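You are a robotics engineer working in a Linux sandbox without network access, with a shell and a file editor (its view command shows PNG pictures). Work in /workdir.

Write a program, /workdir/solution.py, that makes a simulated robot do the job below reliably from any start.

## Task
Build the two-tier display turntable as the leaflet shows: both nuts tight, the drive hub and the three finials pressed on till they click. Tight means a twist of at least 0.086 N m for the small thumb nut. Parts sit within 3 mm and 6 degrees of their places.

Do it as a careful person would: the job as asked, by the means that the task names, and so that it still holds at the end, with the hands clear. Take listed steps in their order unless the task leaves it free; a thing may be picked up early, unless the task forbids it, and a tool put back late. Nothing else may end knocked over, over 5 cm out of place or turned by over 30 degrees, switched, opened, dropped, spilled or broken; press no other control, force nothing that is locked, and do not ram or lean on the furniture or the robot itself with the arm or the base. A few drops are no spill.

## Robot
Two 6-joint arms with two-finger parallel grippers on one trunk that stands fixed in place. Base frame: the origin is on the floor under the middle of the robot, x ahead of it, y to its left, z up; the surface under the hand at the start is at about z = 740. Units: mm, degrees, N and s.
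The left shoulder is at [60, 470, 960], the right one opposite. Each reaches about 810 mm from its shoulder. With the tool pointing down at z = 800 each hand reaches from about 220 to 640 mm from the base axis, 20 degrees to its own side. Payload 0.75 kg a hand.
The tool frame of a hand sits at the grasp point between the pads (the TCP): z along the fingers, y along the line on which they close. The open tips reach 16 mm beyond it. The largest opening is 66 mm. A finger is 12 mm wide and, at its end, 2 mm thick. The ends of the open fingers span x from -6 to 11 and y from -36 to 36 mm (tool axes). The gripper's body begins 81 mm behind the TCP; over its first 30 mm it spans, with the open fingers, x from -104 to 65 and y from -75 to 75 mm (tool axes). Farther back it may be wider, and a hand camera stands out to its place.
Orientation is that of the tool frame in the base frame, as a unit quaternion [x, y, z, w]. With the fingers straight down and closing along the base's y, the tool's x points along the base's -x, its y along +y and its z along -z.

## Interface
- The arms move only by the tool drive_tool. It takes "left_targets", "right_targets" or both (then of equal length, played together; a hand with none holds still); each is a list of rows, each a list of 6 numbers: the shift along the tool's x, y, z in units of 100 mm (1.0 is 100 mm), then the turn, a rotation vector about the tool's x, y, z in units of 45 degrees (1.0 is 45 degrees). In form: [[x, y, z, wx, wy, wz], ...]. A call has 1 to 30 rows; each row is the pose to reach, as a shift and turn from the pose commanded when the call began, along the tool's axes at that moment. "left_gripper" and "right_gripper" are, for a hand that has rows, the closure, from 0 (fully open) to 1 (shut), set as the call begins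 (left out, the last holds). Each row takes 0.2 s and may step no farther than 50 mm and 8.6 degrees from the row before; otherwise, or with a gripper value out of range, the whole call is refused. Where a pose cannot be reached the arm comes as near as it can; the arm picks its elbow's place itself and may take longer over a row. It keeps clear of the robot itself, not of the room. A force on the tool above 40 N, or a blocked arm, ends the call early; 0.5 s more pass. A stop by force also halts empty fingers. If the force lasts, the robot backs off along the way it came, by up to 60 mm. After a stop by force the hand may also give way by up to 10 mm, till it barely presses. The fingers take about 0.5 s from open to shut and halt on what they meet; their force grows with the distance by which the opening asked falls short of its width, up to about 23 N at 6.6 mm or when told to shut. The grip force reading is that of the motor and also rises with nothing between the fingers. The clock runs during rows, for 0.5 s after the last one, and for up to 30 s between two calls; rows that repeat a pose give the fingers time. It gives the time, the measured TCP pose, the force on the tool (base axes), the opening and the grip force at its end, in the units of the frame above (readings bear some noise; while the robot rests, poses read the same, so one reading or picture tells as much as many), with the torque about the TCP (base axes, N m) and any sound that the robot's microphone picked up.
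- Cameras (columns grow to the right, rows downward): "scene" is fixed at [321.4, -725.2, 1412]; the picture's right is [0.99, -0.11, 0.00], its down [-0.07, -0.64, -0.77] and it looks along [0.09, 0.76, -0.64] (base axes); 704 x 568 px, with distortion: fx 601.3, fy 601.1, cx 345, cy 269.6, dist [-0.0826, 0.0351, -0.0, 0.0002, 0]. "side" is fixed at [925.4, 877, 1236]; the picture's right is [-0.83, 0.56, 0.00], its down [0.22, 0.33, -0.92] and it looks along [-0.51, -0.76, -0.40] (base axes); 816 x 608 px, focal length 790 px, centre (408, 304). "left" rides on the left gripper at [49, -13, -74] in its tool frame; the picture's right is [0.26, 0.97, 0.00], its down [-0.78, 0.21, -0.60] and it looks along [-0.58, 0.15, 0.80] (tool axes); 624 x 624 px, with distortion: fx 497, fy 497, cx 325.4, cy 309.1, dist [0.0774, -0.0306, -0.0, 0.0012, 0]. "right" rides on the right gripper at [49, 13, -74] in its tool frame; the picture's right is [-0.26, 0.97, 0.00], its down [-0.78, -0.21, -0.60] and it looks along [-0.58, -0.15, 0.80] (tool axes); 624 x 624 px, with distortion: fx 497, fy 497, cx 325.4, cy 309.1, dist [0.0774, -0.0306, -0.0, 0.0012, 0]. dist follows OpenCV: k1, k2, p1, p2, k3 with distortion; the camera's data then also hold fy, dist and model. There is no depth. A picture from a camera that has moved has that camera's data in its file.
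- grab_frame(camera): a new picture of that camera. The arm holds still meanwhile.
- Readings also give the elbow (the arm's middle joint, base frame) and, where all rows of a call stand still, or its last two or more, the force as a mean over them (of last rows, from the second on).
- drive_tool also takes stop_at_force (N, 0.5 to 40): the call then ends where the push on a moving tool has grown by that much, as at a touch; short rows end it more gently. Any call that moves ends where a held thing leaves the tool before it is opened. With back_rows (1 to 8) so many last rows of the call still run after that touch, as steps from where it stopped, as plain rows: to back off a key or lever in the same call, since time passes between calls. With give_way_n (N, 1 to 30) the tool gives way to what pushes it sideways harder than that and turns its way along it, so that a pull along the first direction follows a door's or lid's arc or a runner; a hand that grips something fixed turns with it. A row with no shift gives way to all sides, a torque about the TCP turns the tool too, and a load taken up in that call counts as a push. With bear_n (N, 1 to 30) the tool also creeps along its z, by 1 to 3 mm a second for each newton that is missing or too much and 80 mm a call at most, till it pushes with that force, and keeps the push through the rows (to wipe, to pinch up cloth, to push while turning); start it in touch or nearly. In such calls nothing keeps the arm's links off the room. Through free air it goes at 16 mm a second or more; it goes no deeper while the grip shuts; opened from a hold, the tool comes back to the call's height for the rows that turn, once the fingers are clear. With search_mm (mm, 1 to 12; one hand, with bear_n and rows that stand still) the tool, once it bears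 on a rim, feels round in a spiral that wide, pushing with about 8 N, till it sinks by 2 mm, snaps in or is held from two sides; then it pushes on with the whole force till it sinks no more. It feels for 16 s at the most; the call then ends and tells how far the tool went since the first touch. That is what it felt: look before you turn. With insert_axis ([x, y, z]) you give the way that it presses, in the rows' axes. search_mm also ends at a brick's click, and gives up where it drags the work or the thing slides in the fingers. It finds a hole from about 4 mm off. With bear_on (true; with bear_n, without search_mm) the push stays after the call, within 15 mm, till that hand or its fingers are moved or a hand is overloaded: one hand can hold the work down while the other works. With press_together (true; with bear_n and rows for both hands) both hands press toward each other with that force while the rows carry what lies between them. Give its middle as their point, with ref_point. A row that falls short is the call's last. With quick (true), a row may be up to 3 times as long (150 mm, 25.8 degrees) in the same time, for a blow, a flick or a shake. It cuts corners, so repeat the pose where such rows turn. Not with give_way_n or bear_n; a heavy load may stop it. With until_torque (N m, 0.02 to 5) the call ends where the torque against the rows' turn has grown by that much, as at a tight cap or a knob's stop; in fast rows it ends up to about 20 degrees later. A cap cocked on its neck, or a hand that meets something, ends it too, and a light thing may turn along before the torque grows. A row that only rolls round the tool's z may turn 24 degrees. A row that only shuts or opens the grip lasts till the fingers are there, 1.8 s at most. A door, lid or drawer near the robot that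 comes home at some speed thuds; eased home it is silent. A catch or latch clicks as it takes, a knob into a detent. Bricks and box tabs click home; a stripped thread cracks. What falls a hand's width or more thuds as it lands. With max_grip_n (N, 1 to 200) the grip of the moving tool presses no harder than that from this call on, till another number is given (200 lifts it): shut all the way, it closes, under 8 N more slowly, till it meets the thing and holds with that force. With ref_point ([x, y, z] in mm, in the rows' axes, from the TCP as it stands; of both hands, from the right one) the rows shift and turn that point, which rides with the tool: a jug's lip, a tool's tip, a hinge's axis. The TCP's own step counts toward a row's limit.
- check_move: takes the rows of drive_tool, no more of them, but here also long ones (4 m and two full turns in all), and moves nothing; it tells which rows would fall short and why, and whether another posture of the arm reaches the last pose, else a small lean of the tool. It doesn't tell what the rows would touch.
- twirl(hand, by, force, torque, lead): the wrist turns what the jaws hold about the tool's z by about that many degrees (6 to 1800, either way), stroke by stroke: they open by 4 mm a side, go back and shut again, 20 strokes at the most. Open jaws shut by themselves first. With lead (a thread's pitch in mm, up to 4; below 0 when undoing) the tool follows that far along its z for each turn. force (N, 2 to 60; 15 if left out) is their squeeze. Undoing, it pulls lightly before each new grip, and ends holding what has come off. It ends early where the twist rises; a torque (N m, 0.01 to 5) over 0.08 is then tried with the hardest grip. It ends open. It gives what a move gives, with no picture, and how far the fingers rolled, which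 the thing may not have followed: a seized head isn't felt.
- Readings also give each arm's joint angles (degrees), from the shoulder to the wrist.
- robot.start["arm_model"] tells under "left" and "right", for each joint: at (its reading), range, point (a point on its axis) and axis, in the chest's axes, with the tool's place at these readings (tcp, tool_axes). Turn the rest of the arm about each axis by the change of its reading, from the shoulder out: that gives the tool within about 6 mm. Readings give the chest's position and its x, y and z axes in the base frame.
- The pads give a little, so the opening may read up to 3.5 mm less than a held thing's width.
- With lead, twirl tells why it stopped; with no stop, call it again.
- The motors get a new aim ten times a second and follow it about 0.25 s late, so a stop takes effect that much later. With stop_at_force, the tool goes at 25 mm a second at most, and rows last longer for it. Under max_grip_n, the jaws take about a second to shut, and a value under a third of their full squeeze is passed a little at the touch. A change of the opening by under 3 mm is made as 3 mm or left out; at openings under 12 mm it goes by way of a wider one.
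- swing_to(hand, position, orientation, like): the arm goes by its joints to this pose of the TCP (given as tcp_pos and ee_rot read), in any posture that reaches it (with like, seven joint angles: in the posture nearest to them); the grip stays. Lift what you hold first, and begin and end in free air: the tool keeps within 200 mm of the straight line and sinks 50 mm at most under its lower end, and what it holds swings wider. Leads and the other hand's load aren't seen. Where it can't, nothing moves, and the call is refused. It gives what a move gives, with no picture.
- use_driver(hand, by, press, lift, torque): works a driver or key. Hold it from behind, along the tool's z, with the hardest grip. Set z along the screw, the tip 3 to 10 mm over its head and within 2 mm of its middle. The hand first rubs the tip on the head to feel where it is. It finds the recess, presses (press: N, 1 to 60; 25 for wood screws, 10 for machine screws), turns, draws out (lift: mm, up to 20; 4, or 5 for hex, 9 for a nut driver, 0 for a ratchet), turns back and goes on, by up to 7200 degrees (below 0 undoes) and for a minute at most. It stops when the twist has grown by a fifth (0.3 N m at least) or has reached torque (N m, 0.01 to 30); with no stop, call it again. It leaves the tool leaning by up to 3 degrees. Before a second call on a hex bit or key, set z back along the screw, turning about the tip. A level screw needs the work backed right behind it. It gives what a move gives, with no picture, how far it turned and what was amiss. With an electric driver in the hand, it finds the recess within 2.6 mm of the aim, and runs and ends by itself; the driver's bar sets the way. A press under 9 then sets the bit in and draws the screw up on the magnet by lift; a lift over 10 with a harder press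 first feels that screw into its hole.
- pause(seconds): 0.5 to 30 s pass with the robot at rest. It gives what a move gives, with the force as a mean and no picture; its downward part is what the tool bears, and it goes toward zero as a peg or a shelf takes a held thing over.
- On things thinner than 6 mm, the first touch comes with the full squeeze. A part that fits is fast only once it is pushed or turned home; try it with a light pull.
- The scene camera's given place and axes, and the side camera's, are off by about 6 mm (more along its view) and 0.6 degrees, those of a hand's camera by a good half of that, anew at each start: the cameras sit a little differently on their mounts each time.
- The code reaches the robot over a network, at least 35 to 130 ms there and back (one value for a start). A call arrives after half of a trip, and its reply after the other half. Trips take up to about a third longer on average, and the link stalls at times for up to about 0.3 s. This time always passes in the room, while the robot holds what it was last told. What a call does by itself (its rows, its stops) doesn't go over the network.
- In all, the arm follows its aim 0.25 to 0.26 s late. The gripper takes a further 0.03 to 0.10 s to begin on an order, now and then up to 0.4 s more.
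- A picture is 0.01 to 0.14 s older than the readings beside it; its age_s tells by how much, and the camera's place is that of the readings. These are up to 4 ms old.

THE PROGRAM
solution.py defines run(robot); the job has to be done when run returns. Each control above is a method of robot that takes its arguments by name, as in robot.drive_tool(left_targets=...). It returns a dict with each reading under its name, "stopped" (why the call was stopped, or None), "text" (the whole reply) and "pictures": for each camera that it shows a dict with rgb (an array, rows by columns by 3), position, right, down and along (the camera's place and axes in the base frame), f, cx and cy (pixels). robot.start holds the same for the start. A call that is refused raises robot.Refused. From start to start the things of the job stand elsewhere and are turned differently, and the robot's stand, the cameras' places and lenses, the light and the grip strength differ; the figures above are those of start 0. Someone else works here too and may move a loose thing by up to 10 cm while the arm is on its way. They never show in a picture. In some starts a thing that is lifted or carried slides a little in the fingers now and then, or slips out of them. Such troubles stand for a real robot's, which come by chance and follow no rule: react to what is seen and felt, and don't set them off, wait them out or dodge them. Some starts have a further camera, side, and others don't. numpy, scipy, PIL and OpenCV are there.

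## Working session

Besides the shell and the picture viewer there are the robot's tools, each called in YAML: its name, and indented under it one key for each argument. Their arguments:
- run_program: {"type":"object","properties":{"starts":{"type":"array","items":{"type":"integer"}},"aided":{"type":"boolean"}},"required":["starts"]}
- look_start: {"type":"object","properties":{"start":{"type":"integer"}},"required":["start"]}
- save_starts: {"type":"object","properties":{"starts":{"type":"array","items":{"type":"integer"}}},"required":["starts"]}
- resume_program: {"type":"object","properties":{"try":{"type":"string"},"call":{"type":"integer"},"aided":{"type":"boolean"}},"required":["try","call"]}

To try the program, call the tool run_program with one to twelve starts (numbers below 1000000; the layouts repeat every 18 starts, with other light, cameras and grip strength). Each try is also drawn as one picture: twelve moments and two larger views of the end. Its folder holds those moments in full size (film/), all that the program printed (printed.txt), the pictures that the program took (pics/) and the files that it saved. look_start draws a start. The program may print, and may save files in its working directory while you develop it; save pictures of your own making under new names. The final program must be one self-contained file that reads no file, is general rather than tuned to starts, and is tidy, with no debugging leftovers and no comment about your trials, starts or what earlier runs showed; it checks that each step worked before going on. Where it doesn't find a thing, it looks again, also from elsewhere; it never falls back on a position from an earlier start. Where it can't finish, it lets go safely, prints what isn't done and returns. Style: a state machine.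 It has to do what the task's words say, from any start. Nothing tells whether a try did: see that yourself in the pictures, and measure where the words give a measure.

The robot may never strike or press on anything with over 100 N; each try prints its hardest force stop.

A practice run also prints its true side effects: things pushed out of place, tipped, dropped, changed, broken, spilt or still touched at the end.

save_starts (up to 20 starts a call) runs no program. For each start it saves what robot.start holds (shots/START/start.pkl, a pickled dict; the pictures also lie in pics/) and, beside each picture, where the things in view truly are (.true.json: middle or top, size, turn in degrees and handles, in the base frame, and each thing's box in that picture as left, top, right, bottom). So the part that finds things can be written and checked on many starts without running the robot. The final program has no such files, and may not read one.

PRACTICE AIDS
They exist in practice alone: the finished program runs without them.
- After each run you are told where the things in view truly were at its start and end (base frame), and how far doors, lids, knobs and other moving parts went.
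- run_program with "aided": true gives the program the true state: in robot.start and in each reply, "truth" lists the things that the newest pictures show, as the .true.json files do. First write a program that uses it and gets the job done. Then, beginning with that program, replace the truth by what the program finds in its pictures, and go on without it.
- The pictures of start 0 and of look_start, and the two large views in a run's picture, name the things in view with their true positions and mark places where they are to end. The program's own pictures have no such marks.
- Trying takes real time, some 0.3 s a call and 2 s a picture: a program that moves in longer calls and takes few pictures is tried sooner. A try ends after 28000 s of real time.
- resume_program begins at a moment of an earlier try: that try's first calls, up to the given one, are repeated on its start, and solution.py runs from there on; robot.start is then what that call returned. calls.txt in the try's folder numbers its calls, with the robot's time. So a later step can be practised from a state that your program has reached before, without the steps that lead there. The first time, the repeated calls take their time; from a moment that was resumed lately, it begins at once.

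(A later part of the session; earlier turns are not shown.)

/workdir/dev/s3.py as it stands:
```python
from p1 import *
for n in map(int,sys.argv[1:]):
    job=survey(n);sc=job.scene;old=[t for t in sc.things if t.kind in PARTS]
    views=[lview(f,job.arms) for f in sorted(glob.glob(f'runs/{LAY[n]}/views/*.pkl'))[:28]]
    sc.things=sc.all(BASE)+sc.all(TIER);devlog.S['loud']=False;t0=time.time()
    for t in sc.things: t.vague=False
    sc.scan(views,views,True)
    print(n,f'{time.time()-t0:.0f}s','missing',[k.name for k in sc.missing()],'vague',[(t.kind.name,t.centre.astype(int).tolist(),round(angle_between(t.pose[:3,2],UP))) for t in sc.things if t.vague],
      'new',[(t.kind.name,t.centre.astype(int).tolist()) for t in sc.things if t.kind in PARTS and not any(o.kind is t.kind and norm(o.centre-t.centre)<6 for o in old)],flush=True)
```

```bash
cd /workdir && cat src/d_parts.py src/k_plan.py
```

```text
from c_view import *  # dev

# ---------------------------------------------------------------------------
# The kit: the shape of each part, how it can lie, and how it can be held
# ---------------------------------------------------------------------------

TABLE_TOP, MAT, PLATE = 740.0, 9.0, 11.5
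MOTOR_AT, STUD_SPAN, STUD_TOP = -14.05, 28.85, 30.15
SOCKET_RADIUS, PILLAR_RADIUS = 68.1, 52.15
TOOL_DOWN = np.diag([-1.0, 1.0, -1.0, 1.0])
TIP = np.array([2.6, 0.0, 16.0])


def polar(r, angle):
    return r * np.cos(np.radians(angle)), r * np.sin(np.radians(angle))


def base_shape():
    s, outline = Shape(2.5), []
    for k in range(4):
        corner = rz(90 * k) @ shift(82.7, 82.7)
        s.circle(12.3, 0, corner, 0, 90)
        s.line(*apply(rz(90 * k), [(95, -82.7, 0), (95, 82.7, 0)]))
        outline += [apply(corner, (*polar(12.3, a), 0))[:2] for a in (0, 30, 60, 90)]
    s.prism(outline, -PLATE, 0, edges=False)
    wall = [(0, 0), (0, 6.73), (4, 7.93), (4, 0), (1.2, 7.93)]
    for k in range(4):
        for i, (a, b) in enumerate([(12.4, 9.4), (9.4, 12.4)] * 2):
            at = rz(45 + 90 * k) @ shift(SOCKET_RADIUS) @ rz(90 * i)
            s.solid(apply(at, [(a + x, side * (b + x), z) for x, z in wall for side in (-1, 1)]), 'grey')
            for x, z in wall[:4]:
                s.line(*apply(at, [(a + x, -b - x, z), (a + x, b + x, z)]))
            s.line(*apply(at, [(a + 4, b + 4, 0), (a + 4, b + 4, 7.93)]))
    at, angles = shift(0, MOTOR_AT), np.linspace(-52.7, 232.7, 13)
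    for a, b in zip(angles, angles[1:]):
        s.prism([polar(25.85, a), polar(30.9, a), polar(30.9, b), polar(25.85, b)], 0, 7.7, 'grey', at, False)
    for z in (0, 7.7):
        for r in (25.3, 30.9):
            s.circle(r, z, at, angles[0], angles[-1])
        for a in angles[[0, -1]]:
            s.line(*apply(at, [(*polar(25.3, a), z), (*polar(30.9, a), z)]))
    for side in (-1, 1):
        s.lathe([(3.4, 0), (3.4, 18.64)], None, at @ shift(side * STUD_SPAN), [1])
        s.lathe([(2.03, 18.64), (2.03, 28.4), (1.0, STUD_TOP)], None, at @ shift(side * STUD_SPAN), [2])
    return s


def motor_shape():
    s = Shape(2)
    s.lathe([(24.67, 0), (24.67, 18.74)], 'green')
    s.lathe([(19.7, 18.74), (19.7, 18.94)], rims=[1])
    ear = [(21, -8.7), (32.45, -5), (33.6, -2.5), (33.6, 2.5), (32.45, 5), (21, 8.7)]
    for at in (rz(0), rz(180)):
        s.circle(2.24, 19, at @ shift(STUD_SPAN))
        s.prism(ear, 18.2, 19, None, at, False)
        for a, b in zip(ear, ear[1:]):
            s.line(*apply(at, [(*a, 19), (*b, 19)]))
    s.lathe([(4.56, 18.74), (4.56, 23.3)], None, shift(0, -MOTOR_AT))
    s.lathe([(3.03, 23.3), (3.03, 34.1), (2.3, 34.9)], None, shift(0, -MOTOR_AT), [1])
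    s.box(-13.57, 13.57, -29.7, -21.5, 0.3, 18.4)
    s.box(-11.8, 11.8, -40.15, -29.7, 3.4, 17.7)
    for side in (-1, 1):
        s.box(side * 3.2, side * 8, -47.1, -40.15, 10.1, 10.9)
    return s


def nut_shape():
    s = Shape(1.0)
    s.lathe([(7.33, 0), (7.55, 0.4), (7.55, 11.4), (7.33, 11.8)], 'brass', rims=[0, 3])
    for z in (0, 11.8):
        s.circle(2.5, z)
    return s


def hub_shape():
    s = Shape(1.2)
    s.lathe([(14.04, 0), (14.04, 9.35)], 'red')
    s.lathe([(5, 9.35), (5, 13.6), (4, 14.64)], 'red', rims=[0, 2])
    s.circle(3.2, 0)
    for k in range(3):
        rib = [(-3, 9.35), (3, 9.35), (3, 11.3), (0.86, 14.63), (-0.86, 14.63), (-3, 11.3)]
        s.prism(rib, 3, 13.8, 'red', rz(120 * k + 90) @ rx(90))
    return s


def fork_shape(block, slot, top, colour):
    """Two slotted walls that take a roller's axle, which lies along x."""
    s = Shape(1.5)
    if block:
        s.box(-12, 12, -9, 9, 0, block, colour)
    for x in (-12, 6):
        s.box(x, x + 6, -9, 9, block, slot, colour)
        for side in (-1, 1):
            prong = np.array([(2.8, slot), (9, slot), (9, top), (4.8, top), (2.8, top - 2)]) * [side, 1]
            s.prism(prong, x, x + 6, colour, rz(90) @ rx(90))
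    return s


def roller_shape(s, at=np.eye(4)):
    s.lathe([(10.9, -5), (12, -3.9), (12, 3.9), (10.9, 5)], 'orange', at, [0, 3])
    s.lathe([(8.85, -5.1), (8.85, 5.1)], None, at)
    s.lathe([(2.5, -11.6), (2.5, 11.6)], None, at)
    return s


def platter_shape():
    s = Shape(2.5)
    s.lathe([(90, 0), (90, 5)], 'grey')
    s.lathe([(14.9, 5), (14.9, 24.1)], 'grey')
    s.lathe([(19.7, -7), (19.7, 0)], 'grey', rims=[0])
    for k in range(3):
        at = rz(120 * k) @ shift(PILLAR_RADIUS)
        s.lathe([(9, 5), (9, 19.3)], 'grey', at, [1])
        s.circle(4.9, 19.3, at)
    return s


def pillar_shape(s, body, top):
    s.lathe([(3.5, 0), (4.5, 1), (4.5, 13.3)], body, rims=[0])
    s.lathe([(8, 63.6), (8, 63.8)], top, rims=[1])
    s.lathe([(3.97, 63.8), (3.97, 75.1), (2.55, 77.75)], top, rims=[0, 2])
    s.circle(8, 13.3)
    s.spacing *= 4 if body else 1
    s.lathe([(8, 13.3), (8, 63.6)], body, rims=[])
    return s


def holder_shape():
    s = Shape(1.5)
    s.lathe([(12.4, 0), (12.4, 13)])
    return s


def cradle_shape():
    return fork_shape(0, 10.85, 18.4, None)


def tier_shape():
    s = Shape(2.5)
    s.lathe([(66, 0), (66, 4.9)], 'grey')
    s.lathe([(16, 4.9), (16, 19.7)], 'grey')
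    for k in range(3):
        s.circle(4.35, 4.9, rz(120 * k) @ shift(PILLAR_RADIUS))
    return s


def finial_shape():
    s = Shape(1.0)
    s.lathe([(8.96, 0), (8.96, 10)], 'brass', rims=[0])
    s.ball(8.96, 10, 'brass')
    s.circle(4, 0)
    return s


def finger_solids(width):
    blade = [(8.38, 0.0, 15.76), (-1.37, -0.14, 15.41), (8.19, 1.56, 16.32), (-1.37, 1.5, 15.61),
             (14.46, 15.62, -15.27), (-21.68, 5.58, -40.1), (-22, 22, -40), (21, 5, -40), (19, 26, -40)]
    root = [(x, y, z) for x, z in ((20, -36), (27.5, -43), (29, -52), (20, -66), (-22, -66), (-24, -40))
            for y in (4, 28)]
    return [(np.array(solid) + [0, width / 2, 0]) * [1, side, 1] for side in (-1, 1) for solid in (blade, root)]


@lru_cache(maxsize=None)
def finger_shape(width):
    s = Shape()
    for k, solid in enumerate(finger_solids(width)):
        s.solid(solid, 'black')
        for a, b in ((0, 1), (1, 5), (2, 4)) if k % 2 == 0 else ():
            s.line(solid[a], solid[b])
    return s.close()


@lru_cache(maxsize=None)
def hand_points(width):
    """Points on the finger tips, on the rest of the fingers, and on the gripper's body and cameras."""
    rings = []
    for s in (0, 0.05, 0.11, 0.18, 0.26, 0.36, 0.48, 0.62, 0.8, 1.0, 1.25):
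        blade = finger_solids(width)[2]
        ring = blade[[0, 2, 3, 1]] * (1 - s) + blade[[7, 8, 6, 5]] * s
        ring[1, 1] += 4 * min(s, max(1 - s, 0))
        ring = np.concatenate([np.linspace(ring[i - 1], ring[i], 2 + int(4 * s), False) for i in range(4)])
        rings.append(np.r_[ring, ring * [1, -1, 1]])
    rail = [(x, y, z) for x, z in ((-18, -98), (-18, -77), (-6, -77), (6, -77), (18, -77), (18, -98))
            for y in np.linspace(-75, 75, 13)]
    outline = [(-110, -118), (-102, -97), (-89, -103), (-76, -109), (-62, -115), (-50, -117), (-38, -87), (-28, -87),
               (31, -85), (44, -82), (56, -73), (65, -84)]
    cameras = [(x, y, z) for x, z in outline for y in np.linspace(-24, 24, 5)]
    wrist = [(*polar(36, angle), z) for angle in range(0, 360, 30) for z in range(-215, -120, 18)]
    body = rail + cameras + wrist
    return np.concatenate(rings[:5]), np.concatenate(rings[5:]), np.array(body, float)


class Grasp:
    """The tool's pose in a part's frame, and the part's width between the fingers."""

    def __init__(self, centre, closing, pitch, depth, width, cost, tip):
        self.pose = shift(*centre) @ rz(closing) @ ry(pitch) @ TOOL_DOWN @ shift(*(depth * UP - tip))
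        self.width, self.cost = width, cost

    def clears(self, shape):
        tips, fingers, body = (apply(self.pose, points) for points in hand_points(round(self.width + 2)))
        return shape.clearance(np.r_[tips, fingers]).min() > 0.3 and shape.clearance(body).min() > 6


def grasps(centre, closings, depths, width, steepest=180, tip=TIP):
    pitches = [p for p in (*range(-50, 51, 5), *range(60, 301, 15)) if abs(wrap(p)) <= steepest]
    return [Grasp(centre, closing, pitch, depth, width, cost, tip)
            for closing in closings for pitch in pitches for cost, depth in enumerate(depths)]


class Kind:
    """One kind of part.

    period is the turn about z that leaves it the same (0: any), and flip is another such turn.
    faint is the least score of a fit that still counts as seeing it.
    """

    def __init__(self, name, shape, colour, period, rests=(), holds=(), flip=None, count=1, mass=0.02):
        self.name, self.shape, self.colour, self.period = name, shape.close(), colour, period
        self.count, self.mass, self.skin = count, mass, np.r_[shape.corners, shape.edges[::3, :3]]
        self.faint = 0.25 if colour in ('grey', 'steel') else 0.32
        self.grasps = [grasp for grasp in holds if grasp.clears(shape)]
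        self.rests = [shift(z=-apply(r, shape.corners)[:, 2].min()) @ r for r in (np.eye(4), *rests)]
        self.flips = [np.eye(4)] + ([] if flip is None else [flip])
        self.symmetries = np.array([f @ rz(a) for f in self.flips for a in np.arange(0, 360, period or 15)])

    def nearest(self, pose, other):
        """Of the poses that look the same as pose, the one that is turned least from other."""
        options = []
        for flip in self.flips:
            m = (inv(pose @ flip) @ other)[:2, :2]
            angle = heading((m[0, 0] + m[1, 1], m[1, 0] - m[0, 1]))
            options.append(pose @ flip @ rz(angle - wrap(angle, self.period) if self.period else angle))
        return max(options, key=lambda option: (option[:3, :3] * other[:3, :3]).sum())

    def miss(self, pose, goal):
        """How far a pose is from a goal, in mm and in degrees."""
        pose, centre = self.nearest(pose, goal), self.shape.centre
        return norm(apply(pose, centre) - apply(goal, centre)), norm(to_twist(inv(goal) @ pose)[3:])


BASE = Kind('base', base_shape(), None, 360)
CRADLE = Kind('cradle', cradle_shape(), None, 180)
HOLDER = Kind('holder', holder_shape(), None, 0)
MOTOR = Kind('motor', motor_shape(), 'green', 360, [rx(-162), ry(80), ry(-80), rx(-90)],
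             grasps((0, 0, 14), (52, -52, 128, -128), (4, 2), 49.3), mass=0.09)
NUT = Kind('nut', nut_shape(), 'brass', 0, [ry(90)], grasps((0, 0, 5.9), [0], (2.5, 1), 15.1, tip=TIP * [0.3, 1, 1]),
           flip=shift(z=11.8) @ rx(180), count=2)
HUB = Kind('hub', hub_shape(), 'red', 120, [rx(180), ry(90)],
           grasps((0, 0, 5), range(0, 120, 15), (2.5, 1), 28.1))
BRACKET = Kind('bracket', fork_shape(15.8, 27.4, 35, 'blue'), 'blue', 180, [rx(90), ry(90), rx(180)],
               grasps((0, 0, 18), [90], (5, 2), 24) + grasps((0, 0, 14), [0], (3, 0), 18), count=4)
ROLLER = Kind('roller', roller_shape(Shape()), 'orange', 0, [ry(90), ry(38.5)], grasps((0, 0, 0), [0], (5, 3), 24),
              flip=rx(180), count=4)
PLATTER = Kind('platter', platter_shape(), 'grey', 120, [],
               grasps((0, 0, 13), range(0, 120, 15), (5, 2), 30, 50), mass=0.2)
PILLAR = Kind('pillar', pillar_shape(Shape(), 'steel', 'steel'), 'steel', 0, [ry(90)],
              grasps((0, 0, 50), [0], (5, 2), 16), count=3)
TIER = Kind('tier', tier_shape(), 'grey', 120, [], grasps((0, 0, 11), range(0, 120, 15), (3.5, 1), 32, 50), mass=0.09)
FINIAL = Kind('finial', finial_shape(), 'brass', 0, [ry(90)], grasps((0, 0, 6), [0], (3, 1), 17.9), count=3)
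ROLLER.rests, PILLAR.rests = ROLLER.rests[1:], PILLAR.rests[1:]
IN_CRADLE, PILLAR_UPENDED = shift(z=13.35) @ ry(90), shift(z=77.1) @ rx(180)
CRADLED = Kind('cradled', roller_shape(cradle_shape(), IN_CRADLE), 'orange', 180)
STANDING = Kind('standing', pillar_shape(holder_shape(), None, 'grey'), 'grey', 0)

# Parts that are laid out in a fixture: the fixture, the part's pose in it, and the two of them together.
SEATS = {ROLLER: (CRADLE, IN_CRADLE, CRADLED), PILLAR: (HOLDER, np.eye(4), STANDING)}
SEATED = {together: kind for kind, (_, _, together) in SEATS.items()}

# The leaflet's steps: a kind of part, the kind that it goes on, its places there, and how high above them it enters.
STEPS = [(MOTOR, BASE, [shift(0, MOTOR_AT, 0.5)], 11.5),
         (NUT, BASE, [shift(side * STUD_SPAN, MOTOR_AT, 19.5) for side in (-1, 1)], 10.7),
         (HUB, MOTOR, [shift(0, -MOTOR_AT, 25.4)], 9.5),
         (BRACKET, BASE, [rz(45 + 90 * k) @ shift(SOCKET_RADIUS) for k in range(4)], 8.0),
         (ROLLER, BRACKET, [shift(z=29.9) @ ry(90)], 14.0),
         (PLATTER, HUB, [shift(z=16.0) @ rz(-30)], 5.6),
         (PILLAR, PLATTER, [rz(120 * k) @ shift(PILLAR_RADIUS, 0, 6) for k in range(3)], 13.5),
         (TIER, PLATTER, [shift(z=69.8)], 14.0),
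         (FINIAL, TIER, [rz(120 * k) @ shift(PILLAR_RADIUS, 0, 4.9) for k in range(3)], 9.4)]

# How high above its place a part may rest until it is screwed or pressed home.
STANDS_PROUD = {NUT: 7.5, HUB: 4.0, FINIAL: 4.0}
from j_scene import *  # dev

# ---------------------------------------------------------------------------
# Planning: which part goes where, by which arm, and whether it is set down on the way
# ---------------------------------------------------------------------------

HOVER, STEEPEST, RELAY_COST, CLEARING_COST = 42.0, 52.0, 9.0, 12.0
FOREARM_POINTS = np.array([(x, y, -42) for x in range(100, 290, 20) for y in (-20, 0, 20)])


class Transfer:
    """One pick and place: the part, the arm, the grasp, the tool's pose at the pick, and the slot."""

    def __init__(self, thing, arm, grasp, tool, slot):
        self.thing, self.arm, self.grasp, self.tool, self.slot = thing, arm, grasp, tool, slot
        self.origin = Slot(thing.kind, None, thing.pose, 13 * (thing.kind in SEATS), False)
        self.held, self.goal, self.tries = None, None, 0

    @property
    def target(self):
        """The tool's pose when the held part has reached its goal."""
        return self.goal @ inv(self.held)

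    @property
    def point(self):
        """Where the held part is, in the tool's frame."""
        return self.held[:3, 3]

    @property
    def holding(self):
        return self.held is not None and abs(self.arm.width + 1 - self.grasp.width) < 2.5


def tilt_of(poses):
    return np.degrees(np.arccos(np.clip(-poses[..., 2, 2], -1, 1)))


def posture_costs(arm, tools, widths, spare, heights, least_gap=0.4):
    """How awkward it is for an arm to work at each of some tool poses, opening by spare there; inf where it can't."""
    costs, tilt = np.full(len(tools), np.inf), tilt_of(tools)
    wrist = tools[:, :3, 3] - WRIST_TO_TCP * tools[:, :3, 2] - arm.shoulder
    index = np.flatnonzero((tilt < STEEPEST) & (np.linalg.norm(wrist, axis=1) < UPPER_ARM + FOREARM + 15))
    if not len(index):
        return costs
    q = arm.joints(tools[index])
    room = np.minimum(np.minimum(q - JOINT_LOW, JOINT_HIGH - q).min(1), arm.room(shift(z=30) @ tools[index]))
    costs[index] = np.where(room > 0, (tilt[index] / 20)**2 + 6 * ramp(q[:, 2], 62, 31)**3 + 5 * ramp(room, 10, 0)**2
                            + (q[:, 3] / 60)**2 + (q[:, 5] / 170)**2, np.inf)
    costs[index[heights.gap(arm.frames(arm.inverse(tools[index]))[2], FOREARM_POINTS, 12) < 0]] = np.inf
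    for width in np.unique(widths):
        index = np.flatnonzero(np.isfinite(costs) & (widths == width))
        if len(index):
            gap = np.minimum.reduce([heights.hand_gap(tools[index] @ shift(z=-back), width + more)
                                     for back, more in ((0, 0), (0, spare), (12, spare), (25, spare))])
            roomy = heights.hand_gap(tools[index], width + spare + 4, 2) > 0
            costs[index] += np.where(gap > least_gap, 2 * ramp(gap, 3, 0.4) + 3 * ~roomy + 4 * (gap < 0), np.inf)
    return costs


def widest_opening(heights, tool, width):
    """How far the fingers can open around a part."""
    poses = np.array([tool @ shift(z=-back) for back in (0, 10, 20)])
    for spare in (14, 11, 8):
        if heights.hand_gap(poses, width + spare, 1).min() > 0.3:
            return min(width + spare, FULL_OPENING)
    return width + 6


def best_goal(arm, move, held, heights):
    """Of the poses in which a held part fills its slot, the one that suits the arm best, or None."""
    goals = move.slot.pose @ move.thing.kind.symmetries
    tools = goals @ inv(held)
    costs = posture_costs(arm, tools, move.grasp.width, 4, heights, -2.5)
    costs += np.abs(arm.joints(tools) - arm.q).max(1) / 200
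    return goals[costs.argmin()] if np.isfinite(costs.min()) else None


def stance(arms, point, tip, rolls, opening, heights):
    """The arm and the tool's pose, as upright as can be, with which a point of the tool works at a point."""
    options = []
    for arm in arms:
        frame = shift(*point) @ rz(heading(point - arm.shoulder))
        tools = np.array([frame @ ry(-tilt) @ TOOL_DOWN @ rz(roll) @ shift(*-tip)
                          for tilt in range(0, 50, 2) for roll in rolls])
        costs = posture_costs(arm, tools, opening, 0, heights, -2.5) + 0.1 * tilt_of(tools)
        options.append((costs.min(), arm, tools[costs.argmin()]))
    return min(options, key=lambda option: option[0])[1:]


class Planner:
    """Chooses the next transfer. A table holds a cost for each arm and grasp."""

    def __init__(self, scene, arms):
        self.scene, self.arms = scene, arms

    def table(self, kind, pose, heights):
        """The table for holding a part at a pose in the best way, and the tool's poses for it."""
        holds = np.array([grasp.pose for grasp in kind.grasps])
        tools = pose @ kind.symmetries[:, None] @ holds
        widths = np.tile([grasp.width for grasp in kind.grasps], len(tools))
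        costs = np.array([posture_costs(arm, tools.reshape(-1, 4, 4), widths, 6, heights) for arm in self.arms])
        costs = costs.reshape(len(self.arms), *tools.shape[:2])
        for arm, failed in self.scene.failures:
            apart = inv(failed) @ tools
            near = np.linalg.norm(apart[..., :3, 3], axis=-1) < 25
            costs[self.arms.index(arm)] += near * (1 + 2 * (np.abs(apart[..., 1, 1]) > 0.9) + 3 * (apart[..., 2, 2] > 0.98))
        return (costs.min(1) + [0.7 * grasp.cost for grasp in kind.grasps],
                tools[costs.argmin(1), np.arange(len(holds))])

    def pick_cost(self, thing, heights):
        return self.table(thing.kind, thing.pose, heights)[0].min()

    def transfer(self, thing, options):
        """The cheapest transfer of a part, from pairs of a table and a slot; None if none can be done."""
        pick, tools = self.table(thing.kind, thing.pose, self.scene.heights(thing))
        place, slot = min(options, key=lambda option: (pick + option[0]).min(), default=(np.inf, None))
        if np.isinf((pick + place).min()):
            return None
        a, g = np.unravel_index((pick + place).argmin(), pick.shape)
        log('plan', thing.kind.name, thing.centre.round(), self.arms[a].side, 'to', slot.pose[:3, 3].round(), slot.final,  # dev
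            'costs', round(pick[a, g], 1), round(place[a, g], 1), 'tilt', round(tilt_of(tools[a, g])))  # dev
        return Transfer(thing, self.arms[a], thing.kind.grasps[g], tools[a, g], slot)

    def perches(self, heights):
        """Points between two like fixtures on which the tier can lie."""
        disc = np.array([(*polar(r, angle), 0) for r in range(0, 72, 7) for angle in range(0, 360, 6)])
        points = [np.r_[(a.centre + b.centre)[:2] / 2, 2 * a.centre[2] - a.bottom] for kind in (HOLDER, CRADLE)
                  for a, b in combinations(self.scene.all(kind), 2) if norm(a.centre - b.centre) < 125]
        return [point for point in points if heights.under(point + disc, 3).max() < point[2] + 3]

    def spots(self, radius, inset, heights, avoid):
        """Free points of the mat: some that both arms reach, and some that suit one of them."""
        spots, chosen = heights.free_spots(radius), []
        spots = spots[(self.scene.ground.inset(spots) > inset) & (np.linalg.norm(spots - avoid[:2], axis=1) > 170)]
        far = np.array([np.linalg.norm(spots - arm.shoulder[:2], axis=1) for arm in self.arms])
        for rating in (far.max(0),) * 4 + tuple(np.abs(far - 470) + 0.3 * far[::-1]) * 2:
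            if len(spots) and np.isfinite(rating.min()):
                chosen.append(np.r_[spots[rating.argmin()], heights.floor])
                rating[np.linalg.norm(spots - chosen[-1][:2], axis=1) < 45] = np.inf
        return chosen

    def relay_slots(self, thing, rests, heights, avoid):
        """Slots in which a part can be set down to be taken anew."""
        kind, slots = thing.kind, []
        for rest in rests:
            rest, upright = shift(*-apply(rest, kind.shape.centre)[:2]) @ rest, rest[2, 2] > 0.99
            radius = np.linalg.norm(apply(rest, kind.shape.corners)[:, :2], axis=1).max()
            points = self.spots(radius + 12, 25 if upright else 60, heights, avoid)
            points += self.perches(heights) if kind is TIER else []
            slots += [Slot(kind, None, shift(*point) @ rz(yaw) @ rest, 0, False) for point in points
                      for yaw in range(0, max(kind.period, 1) if upright else 360, 20 if upright else 30)]
        return slots

    def relay(self, thing, place, heights, direct=(), avoid=np.zeros(3)):
        """The first transfer toward a place, with up to two stops, or a direct one if that is cheaper."""
        kind = thing.kind
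        slots = [slot for slot in self.scene.empty_seats(kind, thing) if norm((slot.pose[:3, 3] - avoid)[:2]) > 170]
        for rests in ([], kind.rests[:1], kind.rests[1:])[not slots:]:
            slots += self.relay_slots(thing, rests, heights, avoid)
            tables = [self.table(kind, slot.pose, heights)[0] for slot in slots]
            best = place
            for _ in range(2):
                onward = [table + (table + best).min() + RELAY_COST for table in tables]
                best = np.min([place, *onward], axis=0)
            move = self.transfer(thing, [*direct, *zip(onward, slots)])
            if move:
                return move
        return None

    def set_aside(self, thing, avoid=np.zeros(3)):
        """A transfer to a spot where a part can wait for its turn."""
        future = self.scene.ahead(thing.kind)
        heights = future.heights(thing)
        place = self.table(thing.kind, future.open_slots(thing.kind)[0].pose, heights)[0]
        return self.relay(thing, place, heights, avoid=avoid)

    def make_way(self, thing):
        """A transfer of another part that stands in the way of the hand, where that is worth while."""
        cost = self.pick_cost(thing, self.scene.heights(thing))
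        near = sorted((other for other in self.scene.loose(*PARTS) if other is not thing),
                      key=lambda other: norm(other.centre - thing.centre) - other.kind.shape.radius)[:4]
        groups = [group for count in (1, 2, 3) for group in combinations(near, count) if cost > CLEARING_COST * count]
        costs = [self.pick_cost(thing, self.scene.heights(thing, *group)) + CLEARING_COST * len(group) for group in groups]
        blockers = dict.fromkeys(other for k in np.argsort(costs) if costs[k] < cost for other in groups[k])
        return next(filter(None, (self.set_aside(other, thing.centre) for other in blockers)), None)

    def look_ahead(self, kind):
        """A transfer that saves a part of a later step from being shut in behind the build, or None."""
        loose = self.scene.loose(*PARTS)
        for thing in self.scene.loose(*PARTS[PARTS.index(kind) + 1:]):
            if thing.assessed is not thing.pose:
                now, later = (self.pick_cost(thing, scene.heights(thing, *loose))
                              for scene in (self.scene, self.scene.ahead(thing.kind)))
                move = later > now + 6 and (self.make_way(thing) or self.set_aside(thing))
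                if move:
                    return move
                thing.assessed = None if later > now + 6 else thing.pose
        return None

    def advance(self, things, slots):
        """The next transfer for some like parts and their open slots, or None. Hard slots come first."""
        kind, heights = things[0].kind, [self.scene.heights(thing) for thing in things]
        picks = [self.table(kind, thing.pose, around)[0] for thing, around in zip(things, heights)]
        around = heights[0] if len(things) == 1 else self.scene.heights()
        places = [self.table(kind, slot.pose, around)[0] for slot in slots]
        direct = np.array([[(pick + place).min() for place in places] for pick in picks])
        least = np.array([[pick.min() + place.min() + RELAY_COST for place in places] for pick in picks])
        pairs = list(zip(*linear_sum_assignment(np.minimum(np.minimum(direct, least + 5), 1e3))))
        easy = [pair for pair in pairs if direct[pair] < least[pair] + 3]
        pairs.sort(key=lambda pair: (picks[pair[0]].min() > CLEARING_COST,
                                     -places[pair[1]].min() if pair in easy else least[pair]))
        for i, j in pairs:
            options = [(places[j], slots[j])]
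            move = self.make_way(things[i]) or (self.transfer(things[i], options) if (i, j) in easy else
                                                self.relay(things[i], places[j], heights[i], options))
            if move:
                return move
        return None
```

```bash
cd /workdir && export OMP_NUM_THREADS=1 && (timeout 560 python dev/s3.py 0 1 2 3 4 5 6 7 8 > /tmp/s3a.txt 2>&1 & timeout 560 python dev/s3.py 9 10 11 12 13 14 15 16 17 > /tmp/s3b.txt 2>&1; wait); cat /tmp/s3a.txt /tmp/s3b.txt
```

```text
0 35s missing [] vague [('nut', [287, 130, 762], 3), ('nut', [583, -359, 754], 89)] new []
1 43s missing [] vague [] new [('pillar', [293, 415, 795])]
2 36s missing [] vague [('bracket', [238, 27, 763], 0)] new []
3 38s missing [] vague [('bracket', [408, 594, 745], 90), ('finial', [278, -229, 757], 4)] new []
4 37s missing [] vague [('hub', [334, -182, 759], 1)] new []
5 37s missing [] vague [] new []
6 34s missing [] vague [('nut', [284, -54, 756], 2)] new []
7 39s missing [] vague [] new []
8 35s missing [] vague [('roller', [364, -28, 762], 90)] new []
9 37s missing [] vague [('nut', [322, -220, 758], 0)] new []
10 33s missing [] vague [('roller', [366, -339, 766], 90)] new []
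11 30s missing ['finial'] vague [('nut', [287, -130, 750], 0)] new []
12 52s missing [] vague [('motor', [525, -260, 760], 11)] new []
13 39s missing [] vague [('bracket', [375, 303, 766], 180), ('nut', [557, -183, 755], 1)] new []
14 26s missing [] vague [('nut', [291, 151, 754], 2)] new [('bracket', [311, 669, 765])]
15 31s missing [] vague [('bracket', [289, 489, 767], 1)] new []
16 60s missing [] vague [('motor', [529, -263, 757], 16), ('finial', [607, -7, 756], 0)] new []
17 32s missing [] vague [('motor', [434, -129, 766], 0), ('finial', [692, 118, 757], 0), ('nut', [313, -35, 755], 0)] new []
```

```bash
cd /workdir && cat src/g_world.py src/h_find.py
```

```text
from f_arm import *  # dev

# ---------------------------------------------------------------------------
# What stands where, as a list of things and as a map of heights
# ---------------------------------------------------------------------------

MAP_CORNER, MAP_SIZE = np.array([-100, -900]), np.array([1100, 1800])
STAND_FRONT, STAND_TOP, STRAY_HEIGHT = 200, 912.0, 36.0
# In the base's frame: the mat, its bars (middle and half size), the area where parts can lie, and the leaflet.
MAT_HALF_SIZE = np.array([205, 430])
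BARS = [(102, 0, 6, 57), (-102, 0, 6, 57), (0, 102, 57, 6), (0, -102, 57, 6),
        (40, 200, 61, 6), (40, 290, 61, 6), (105, -280, 45, 6), (105, -340, 45, 6)]
WORK_AREA, LEAFLET_FOOT, LEAFLET_HALF_WIDTH = np.array([[-250, -520], [270, 560]]), 228, 260


class Slot:
    """A place for a part, fixed to a parent thing (or None: on the mat); final ones belong to the build."""

    def __init__(self, kind, parent, offset, entry, final=True):
        self.kind, self.parent, self.offset, self.entry, self.final = kind, parent, offset, entry, final

    @property
    def leeway(self):
        """How high above its place a part may seem to stand and still be in it."""
        return STANDS_PROUD.get(self.kind, min(2.6, self.entry - 3.5))

    @property
    def pose(self):
        return self.offset if self.parent is None else self.parent.pose @ self.offset


class Thing:
    """A part or a fixture at a pose, with the slot in which it sits and those that it offers."""

    def __init__(self, kind, pose):
        self.kind, self.pose, self.slot, self.mapped = kind, pose, None, None
        self.slots = [Slot(part, self, offset, entry) for part, parent, offsets, entry in STEPS
                      if parent is kind for offset in offsets]
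        self.fast, self.vague, self.assessed = False, False, None

    def rests_on(self, other):
        return self is other or bool(self.slot and self.slot.parent and self.slot.parent.rests_on(other))

    @property
    def centre(self):
        return apply(self.pose, self.kind.shape.centre)

    @property
    def bottom(self):
        return apply(self.pose, self.kind.shape.corners)[:, 2].min()

    @property
    def body(self):
        return self.kind.shape, self.pose

    def relief(self):
        """The map cells around the thing, and its height over each."""
        if self.mapped is None or self.mapped[0] is not self.pose:
            corners = apply(self.pose, self.kind.shape.corners)[:, :2] - MAP_CORNER
            low, high = (np.clip(c, 0, MAP_SIZE).astype(int) for c in (corners.min(0), corners.max(0) + 2))
            x, y = np.mgrid[low[0]:high[0], low[1]:high[1]] + MAP_CORNER[:, None, None]
            eye = self.centre + 2e4 * UP
            rays = unit(np.c_[x.ravel(), y.ravel(), np.full(x.size, self.centre[2])] - eye)
            distance = self.kind.shape.cast(apply(inv(self.pose), eye), rays @ self.pose[:3, :3])[0]
            heights = np.maximum(eye[2] + distance * rays[:, 2], 0).reshape(x.shape)
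            self.mapped = self.pose, np.s_[low[0]:high[0], low[1]:high[1]], heights
        return self.mapped[1:]


class Ground:
    """The fixed surroundings: the robot's stand and, once the base is known, the mat and what lies beyond it."""

    def __init__(self, base=None):
        self.base = base
        self.floor = TABLE_TOP + MAT if base is None else base[2, 3] - PLATE
        self.map = np.full(MAP_SIZE, self.floor, np.float32)
        if base is not None:
            cells = np.moveaxis(np.indices(MAP_SIZE), 0, -1) + MAP_CORNER
            x, y = np.moveaxis(self.local(cells), -1, 0)
            self.map[self.inset(cells) < -6] -= MAT
            for a, b, length, width in BARS:
                self.map[(np.abs(x - a) < length) & (np.abs(y - b) < width)] += PLATE
            self.map += np.clip(1.6 * (x - LEAFLET_FOOT), 0, 250) * (np.abs(y) < LEAFLET_HALF_WIDTH)
            self.map[(y < WORK_AREA[0, 1] - 140) | (y > WORK_AREA[1, 1] + 140)] = STAND_TOP
        self.map[:STAND_FRONT - MAP_CORNER[0]] = STAND_TOP

    def local(self, points):
        return (points[..., :2] - self.base[:2, 3]) @ self.base[:2, :2]

    def inset(self, points):
        """How far points lie inside the mat's edge."""
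        return (MAT_HALF_SIZE - np.abs(self.local(points))).min(-1)

    def within(self, point, margin=0):
        """The nearest point of the mat's level that lies so far inside the work area."""
        return apply(self.base, [*np.clip(self.local(point), WORK_AREA[0] + margin, WORK_AREA[1] - margin), -PLATE])

    def covers(self, point):
        return norm((self.within(point) - point)[:2]) < 1


class Heights:
    """The height of the scene over each square millimetre, also with all things grown sideways."""

    def __init__(self, things, ground, hollow=None):
        self.map, self.floor = ground.map.copy(), ground.floor
        if hollow is not None:
            centre = np.clip(hollow.centre[:2] - MAP_CORNER, 0, MAP_SIZE - 1).astype(int)
            level = min(self.map[tuple(centre)], self.floor)
            disc = cv2.circle(np.zeros(MAP_SIZE, np.uint8), centre[::-1].tolist(), 50, 1, -1)
            self.map[(disc > 0) & (self.map == np.float32(level))] = min(hollow.bottom, level)
        for thing in things:
            cells, heights = thing.relief()
            self.map[cells] = np.maximum(self.map[cells], heights)
        self.grown = {0: self.map}
        self.lowest_view = self.floor + (70 if things else 125)

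    def under(self, points, margin=0):
        if margin not in self.grown:
            disc = cv2.getStructuringElement(cv2.MORPH_ELLIPSE if margin < 9 else cv2.MORPH_RECT,
                                             (2 * margin + 1,) * 2)
            self.grown[margin] = cv2.dilate(self.map, disc)
        cell = np.clip(points[..., :2] - MAP_CORNER + 0.5, 0, MAP_SIZE - 1).astype(int)
        return self.grown[margin][cell[..., 0], cell[..., 1]]

    def gap(self, poses, points, margin):
        """For each pose, how far the lowest of some points stays above the grown scene."""
        points = points @ poses[..., :3, :3].swapaxes(-1, -2) + poses[..., None, :3, 3]
        return (points[..., 2] - self.under(points, margin)).min(-1)

    def free_spots(self, radius):
        """The points of a grid that have nothing standing within a radius."""
        room = cv2.distanceTransform(np.uint8(self.map < self.floor + 1), cv2.DIST_L2, 5)
        return 5 * np.argwhere(room[::5, ::5] > radius) + MAP_CORNER

    def hand_gap(self, poses, opening, spare=0):
        tips, fingers, body = hand_points(round(opening))
        return np.minimum.reduce([self.gap(poses, tips, 1 + spare), self.gap(poses, fingers, 3 + spare) - 1,
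                                  self.gap(poses, body, 6 + spare) - 3])


def route(arm, goal, heights, opening, load=None):
    """Joint angles that lead to a pose over everything in the way; load are points of a held part."""
    start, end = np.clip(arm.q, JOINT_LOW, JOINT_HIGH), arm.joints(goal)

    def raised(q, height):
        pose = arm.tool(q)
        pose[2, 3] = max(pose[2, 3], height)
        inward = unit((arm.shoulder - pose[:3, 3]) * [1, 1, 0])
        for _ in range(40):
            if arm.joints(pose)[2] >= JOINT_LOW[2]:
                break
            pose[:3, 3] += 2 * inward
        return np.clip(arm.joints(pose), JOINT_LOW, JOINT_HIGH)

    def gaps(qs):
        poses = arm.tool(qs)
        lowest_parts = TIP[None] if load is None else load
        depth = (poses[:, 2, :3] @ lowest_parts.T).min(1) + poses[:, 2, 3] - heights.floor
        return np.minimum.reduce([heights.hand_gap(poses, opening, 12), heights.gap(poses, lowest_parts, 13),
                                  depth - STRAY_HEIGHT + 10])

    lowest = min(arm.pose[2, 3], goal[2, 3])
    for height in np.arange(lowest, 1100, 12):
        corners = [raised(start, height), raised(end, height)]
        if gaps(np.linspace(*corners, 50)).min() > 14:
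            break
    return corners + [end]


def viewpoints(arm, target, distance, heights):
    """The reachable tool poses from which the camera looks at a point from that far."""
    poses = np.array([rz(a) @ ry(b) @ TOOL_DOWN for a in range(0, 360, 15) for b in range(-40, 41, 8)])
    poses[:, :3, 3] = target - poses[:, :3, :3] @ apply(arm.mount, distance * UP)
    poses = poses[(arm.room(poses) > 4) & (poses[:, 2, 3] > heights.lowest_view)]
    sight = apply(arm.mount, np.outer(np.linspace(0, 0.7 * distance, 12), UP))
    clear = (heights.hand_gap(poses, FULL_OPENING, 12) > 14) & (heights.gap(poses, sight, 13) > 10)
    return poses[clear]


def slant(arm, poses):
    """The angle between the camera's axis and the vertical."""
    return np.degrees(np.arccos(np.clip(-poses[..., 2, :3] @ arm.mount[:3, 2], -1, 1)))
from g_world import *  # dev

# ---------------------------------------------------------------------------
# Finding large things in pictures, and calibrating the arms on them
# ---------------------------------------------------------------------------

MAT_COLOUR = np.array([1.12, 1.0, 0.825])


def peaks(view, kind, level, face, yaws, count=3):
    """Likely poses of a flat thing at a level, from the edges of its face at that height."""
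    grid = np.stack(np.meshgrid(*[np.arange(-450, 450, 2.5)] * 2, [0], indexing='ij'), -1)[:, :, 0]
    grid += view.on_level(view.middle, level + face)
    uv = view.project(grid)
    lab = sample(cv2.GaussianBlur(view.lab, (0, 0), 1.2), uv)
    gx, gy = np.gradient(lab, axis=(0, 1))
    scale = view.bare_of_fingers(uv) / ((gx**2 + gy**2).sum(2) + (0.04 * (lab[..., 0] + 30))**2)
    fields = [cv2.GaussianBlur(np.float32(f.sum(2) * scale), (0, 0), 1.0) for f in (gx**2 - gy**2, 2 * gx * gy)]
    edges = kind.shape.edges
    edges = edges[(np.abs(edges[:, 2] - face) < 4.5) & (np.abs(edges[:, 5]) < 0.1)]
    reach = int(np.abs(edges[:, :2]).max() * 1.45 / 2.5) + 1
    best, best_yaw = np.full(uv.shape[:2], -1.0), np.zeros(uv.shape[:2])
    for yaw in yaws:
        cells = np.round(apply(rz(yaw), edges[:, :3])[:, :2] / 2.5).astype(int) + reach
        angle = 2 * (np.arctan2(edges[:, 4], edges[:, 3]) + np.radians(yaw + 90))
        score = 0
        for field, weight in zip(fields, (np.cos(angle), np.sin(angle))):
            kernel = np.zeros((2 * reach + 1,) * 2, np.float32)
            np.add.at(kernel, tuple(cells.T), weight / len(edges))
            score = score + cv2.filter2D(field, -1, kernel, borderType=cv2.BORDER_CONSTANT)
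        best_yaw[score > best] = yaw
        best = np.maximum(best, score)
    found = []
    for _ in range(count):
        i, j = np.unravel_index(best.argmax(), best.shape)
        found.append((float(best[i, j]), shift(*grid[i, j, :2], level) @ rz(best_yaw[i, j])))
        best[max(i - 8, 0):i + 9, max(j - 8, 0):j + 9] = -1
    return found


def best_yaw(view, shape, pose, others=()):
    """By how much to turn a disc about its axis so that its three holes, sleeves or pillars lie where they show."""
    coarse = view.shrunk(1.4 / view.scale_at(pose[:3, 3]))

    def agreement(yaw):
        edges = coarse.edges(shape, pose @ rz(yaw), others)
        marks = np.abs(np.linalg.norm(edges.points[:, :2], axis=1) - PILLAR_RADIUS) < 10
        return coarse.agreement(edges, pose @ rz(yaw))[marks] if marks.any() else np.zeros(1)

    here = agreement(0)
    if here.mean() > 0.42 and len(here) > 20:
        return 0.0
    gain, yaw = max(((agreement(yaw) - 0.25).sum(), yaw) for yaw in np.arange(-60, 60, 1.5))
    log('   yaw', round(here.mean(), 2), len(here), yaw, round(gain, 1), agreement(yaw).mean().round(2))  # dev
    return yaw if gain > max((here - 0.25).sum(), 0) + 5 else 0.0


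def fit_large(view, kind, guess, reach, others=()):
    """A large thing in a view, from a guess that may be off by some pixels and, at first, in size."""
    best = None
    for nearer in (0, 12, -12, 24, -24):
        towards = unit(view.pose[:3, 3] - guess[:3, 3]) * nearer
        pose = view.slide(kind.shape, shift(*towards) @ guess, reach, others)[0]
        loose = doubt(pose, [20, 20, 20, 6, 6, 6])
        pose = view.fit(kind.shape, pose, loose, (10, 8, 6, 4, 3, 2, 1.5), others).pose
        if kind is not BASE:
            pose = pose @ rz(best_yaw(view, kind.shape, pose, others))
        fit = view.fit(kind.shape, pose, loose, (3, 1.5, 1.2), others)
        if best is None or fit.score > best.score:
            best = fit
        if best.score > 0.55:
            break
    return best


def fit_near(view, shape, pose, up, others):
    """The fit of a large shape that lies within a few mm of a pose; up is the doubt about its height."""
    stiffness, best = doubt(pose, [3, 3, up, 0.3, 0.3, 1.5]), None
    starts = [pose, view.slide(shape, pose, 10, others)[0]] + [shift(*polar(3, a)) @ pose for a in range(0, 360, 90)]
    for number, start in enumerate(starts):
        fit = view.fit(shape, start, stiffness, (3, 2, 1.3, 1.2), others, pose)
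        best = fit if best is None or fit.score > best.score else best
        if best.score > (0.62 if number else 0.7):
            break
    return best


def find_moved(view, shape, pose, others):
    """The fit of a large shape that may have slid and turned on the level."""
    edges = view.edges(shape, pose, others)
    coarse, options = view.shrunk(0.8 / view.scale_at(pose[:3, 3])), []
    if len(edges.points) < 120:
        return Fit(pose, 0.0, 0, None)
    for x, y, yaw in product((-30, -10, 10, 30), (-30, -10, 10, 30), (-5, 0, 5)):
        start, score = coarse.slide(shape, shift(x, y) @ pose @ rz(yaw), 10, others)
        options.append((score, placed(start, view.on_level(view.project(start[:3, 3]), pose[2, 3]))))
    fits = []
    for _, start in sorted(options, key=lambda option: -option[0])[:4]:
        stiffness = doubt(start, [15, 15, 1.0, 0.3, 0.3, 4])
        rough = coarse.fit(shape, start, stiffness, (4, 3, 2, 1.5), others)
        fits.append(view.fit(shape, rough.pose, stiffness, (3, 2, 1.3, 1.2), others, start))
    return max(fits, key=lambda fit: fit.score)


def find_large(views, kind, level=TABLE_TOP + MAT + 10):
    """The best sighting of the base, the platter or the tier in some views, as (view, fit), or None."""
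    face = {BASE: 4, PLATTER: 5, TIER: 4.9}[kind]
    yaws, turns = (range(-45, 45, 6), (0, 90, 180, 270)) if kind is BASE else (range(0, 120, 10), (0,))
    options = [(score, k, pose) for k, view in enumerate(views)
               for score, pose in peaks(view, kind, level, face, yaws, 2)]
    found = []
    for _, k, pose in sorted(options, key=lambda option: -option[0])[:5]:
        fit = max((fit_large(views[k], kind, pose @ rz(yaw), 8) for yaw in turns), key=lambda fit: fit.score)
        log('large', kind.name, k, round(_, 2), round(fit.score, 2), fit.count, to_twist(fit.pose))  # dev
        if fit.score > 0.45 and fit.count > 0.3 * len(kind.shape.edges) and abs(fit.pose[2, 3] - pose[2, 3]) < 35:
            found.append((views[k], fit))
            if fit.score > 0.65:
                break
    return max(found, key=lambda sighting: sighting[1].score, default=None)


def fit_fingers(arm, view):
    """The camera's pose on the gripper from the fingers' edges, and how well they fit."""
    view = copy(view)
    view.pose, view.blockers, pose = arm.listed_mount, [], np.eye(4)
    stiffness = doubt(pose, [4, 4, 4, 0.4, 0.4, 0.4])
    fit = view.fit(finger_shape(round(view.width)), pose, stiffness, (30, 20, 12, 6, 3, 1.5, 1.2))
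    return inv(fit.pose) @ arm.listed_mount, fit.score


def mat_balance(sightings):
    """The gains that give the mat around the sighted things its known colour."""
    colours = []
    for view, thing, fit in sightings:
        ring = [polar(thing.kind.shape.radius + r, a) for r in (20, 35, 50) for a in range(0, 360, 6)]
        ring = np.c_[fit.pose[:2, 3] + ring, np.full(len(ring), fit.pose[2, 3] - PLATE)]
        uv = view.project(ring)
        colours.append(sample(view.rgb, uv[None])[0, view.bare_of_fingers(uv)] + 4)
    colours = np.concatenate(colours)
    return MAT_COLOUR / np.median(colours / colours[:, 1:2], axis=0)


def sight_landmarks(views, landmarks, reach):
    """The (view, landmark, fit) sightings of landmarks that lie within some pixels of where they are expected."""
    sightings = []
    for view in views:
        for thing in landmarks:
            if view.bare_of_fingers(view.project(thing.centre) + np.array([[0, 0], [0, -60]])).any():
                fit = fit_large(view, thing.kind, thing.pose, reach)
                if fit.score > 0.45 and fit.count > 0.25 * len(thing.kind.shape.edges):
                    fit.pose = thing.kind.nearest(fit.pose, thing.pose)
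                    sightings.append((view, thing, fit))
    return sightings


def adjust(arms, landmarks, sightings):
    """Finds the arms' errors and the poses of level landmarks from (view, landmark, fit) sightings."""
    arm_of = np.array([arms.index(view.arm) for view, _, _ in sightings])
    mark_of = [landmarks.index(thing) for _, thing, _ in sightings]
    joints = np.array([view.q for view, _, _ in sightings])
    cameras = np.array([inv(fit.pose) @ view.pose for view, _, fit in sightings])
    stretch = 1 + 2 * ramp(joints[:, 2], 60, 35)
    weights = np.array([np.linalg.cholesky(inv(inv(fit.information) + np.diag(np.repeat([0.25 * s, 0.05], 3)**2))).T
                        for (_, _, fit), s in zip(sightings, stretch)])
    level = [shift(*thing.pose[:3, 3]) @ rz(heading(thing.pose[:, 0])) for thing in landmarks]
    per_arm = [1.5, 1.5, 1.5, 5, 4, 4] + [8] * 3 + [1] * 3 + [0.6, 0.6, 0.6, 0.12, 0.12, 0.08]
    expected = np.r_[per_arm, per_arm, np.tile([30, 30, 30, 0.05, 0.05, 10], len(landmarks))]

    def adopt(x):
        for arm, (offsets, place, mount) in zip(arms, x[:36].reshape(2, 3, 6)):
            arm.offsets, arm.drift, arm.footing = offsets, place[:3], shift(*place[3:])
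            arm.mount = to_pose(mount) @ arm.finger_mount
        for thing, pose, change in zip(landmarks, level, x[36:].reshape(-1, 6)):
            thing.pose = pose @ to_pose(change)

    def misses(x):
        adopt(x)
        seen_from = np.zeros_like(cameras)
        for i, arm in enumerate(arms):
            seen_from[arm_of == i] = arm.tool(joints[arm_of == i]) @ arm.mount
        marks = np.array([thing.pose for thing in landmarks])[mark_of]
        twists = to_twist(cameras @ inv(seen_from) @ marks)
        twists[:, 5] = wrap(twists[:, 5], np.array([thing.kind.period for thing in landmarks])[mark_of])
        return np.r_[(weights @ twists[..., None]).ravel(), x / expected]

    x = least_squares(misses, 0 * expected, x_scale=expected, loss='soft_l1', f_scale=20, max_nfev=30).x
    x = least_squares(misses, x, x_scale=expected, loss='cauchy', f_scale=3, max_nfev=30).x
    log('calibrated', len(sightings), 'rms', misses(x)[:-len(x)].reshape(-1, 6).std(1).round(1), x[:36].reshape(6, 6),  # dev
        [to_twist(t.pose) for t in landmarks])  # dev
    adopt(x)
```

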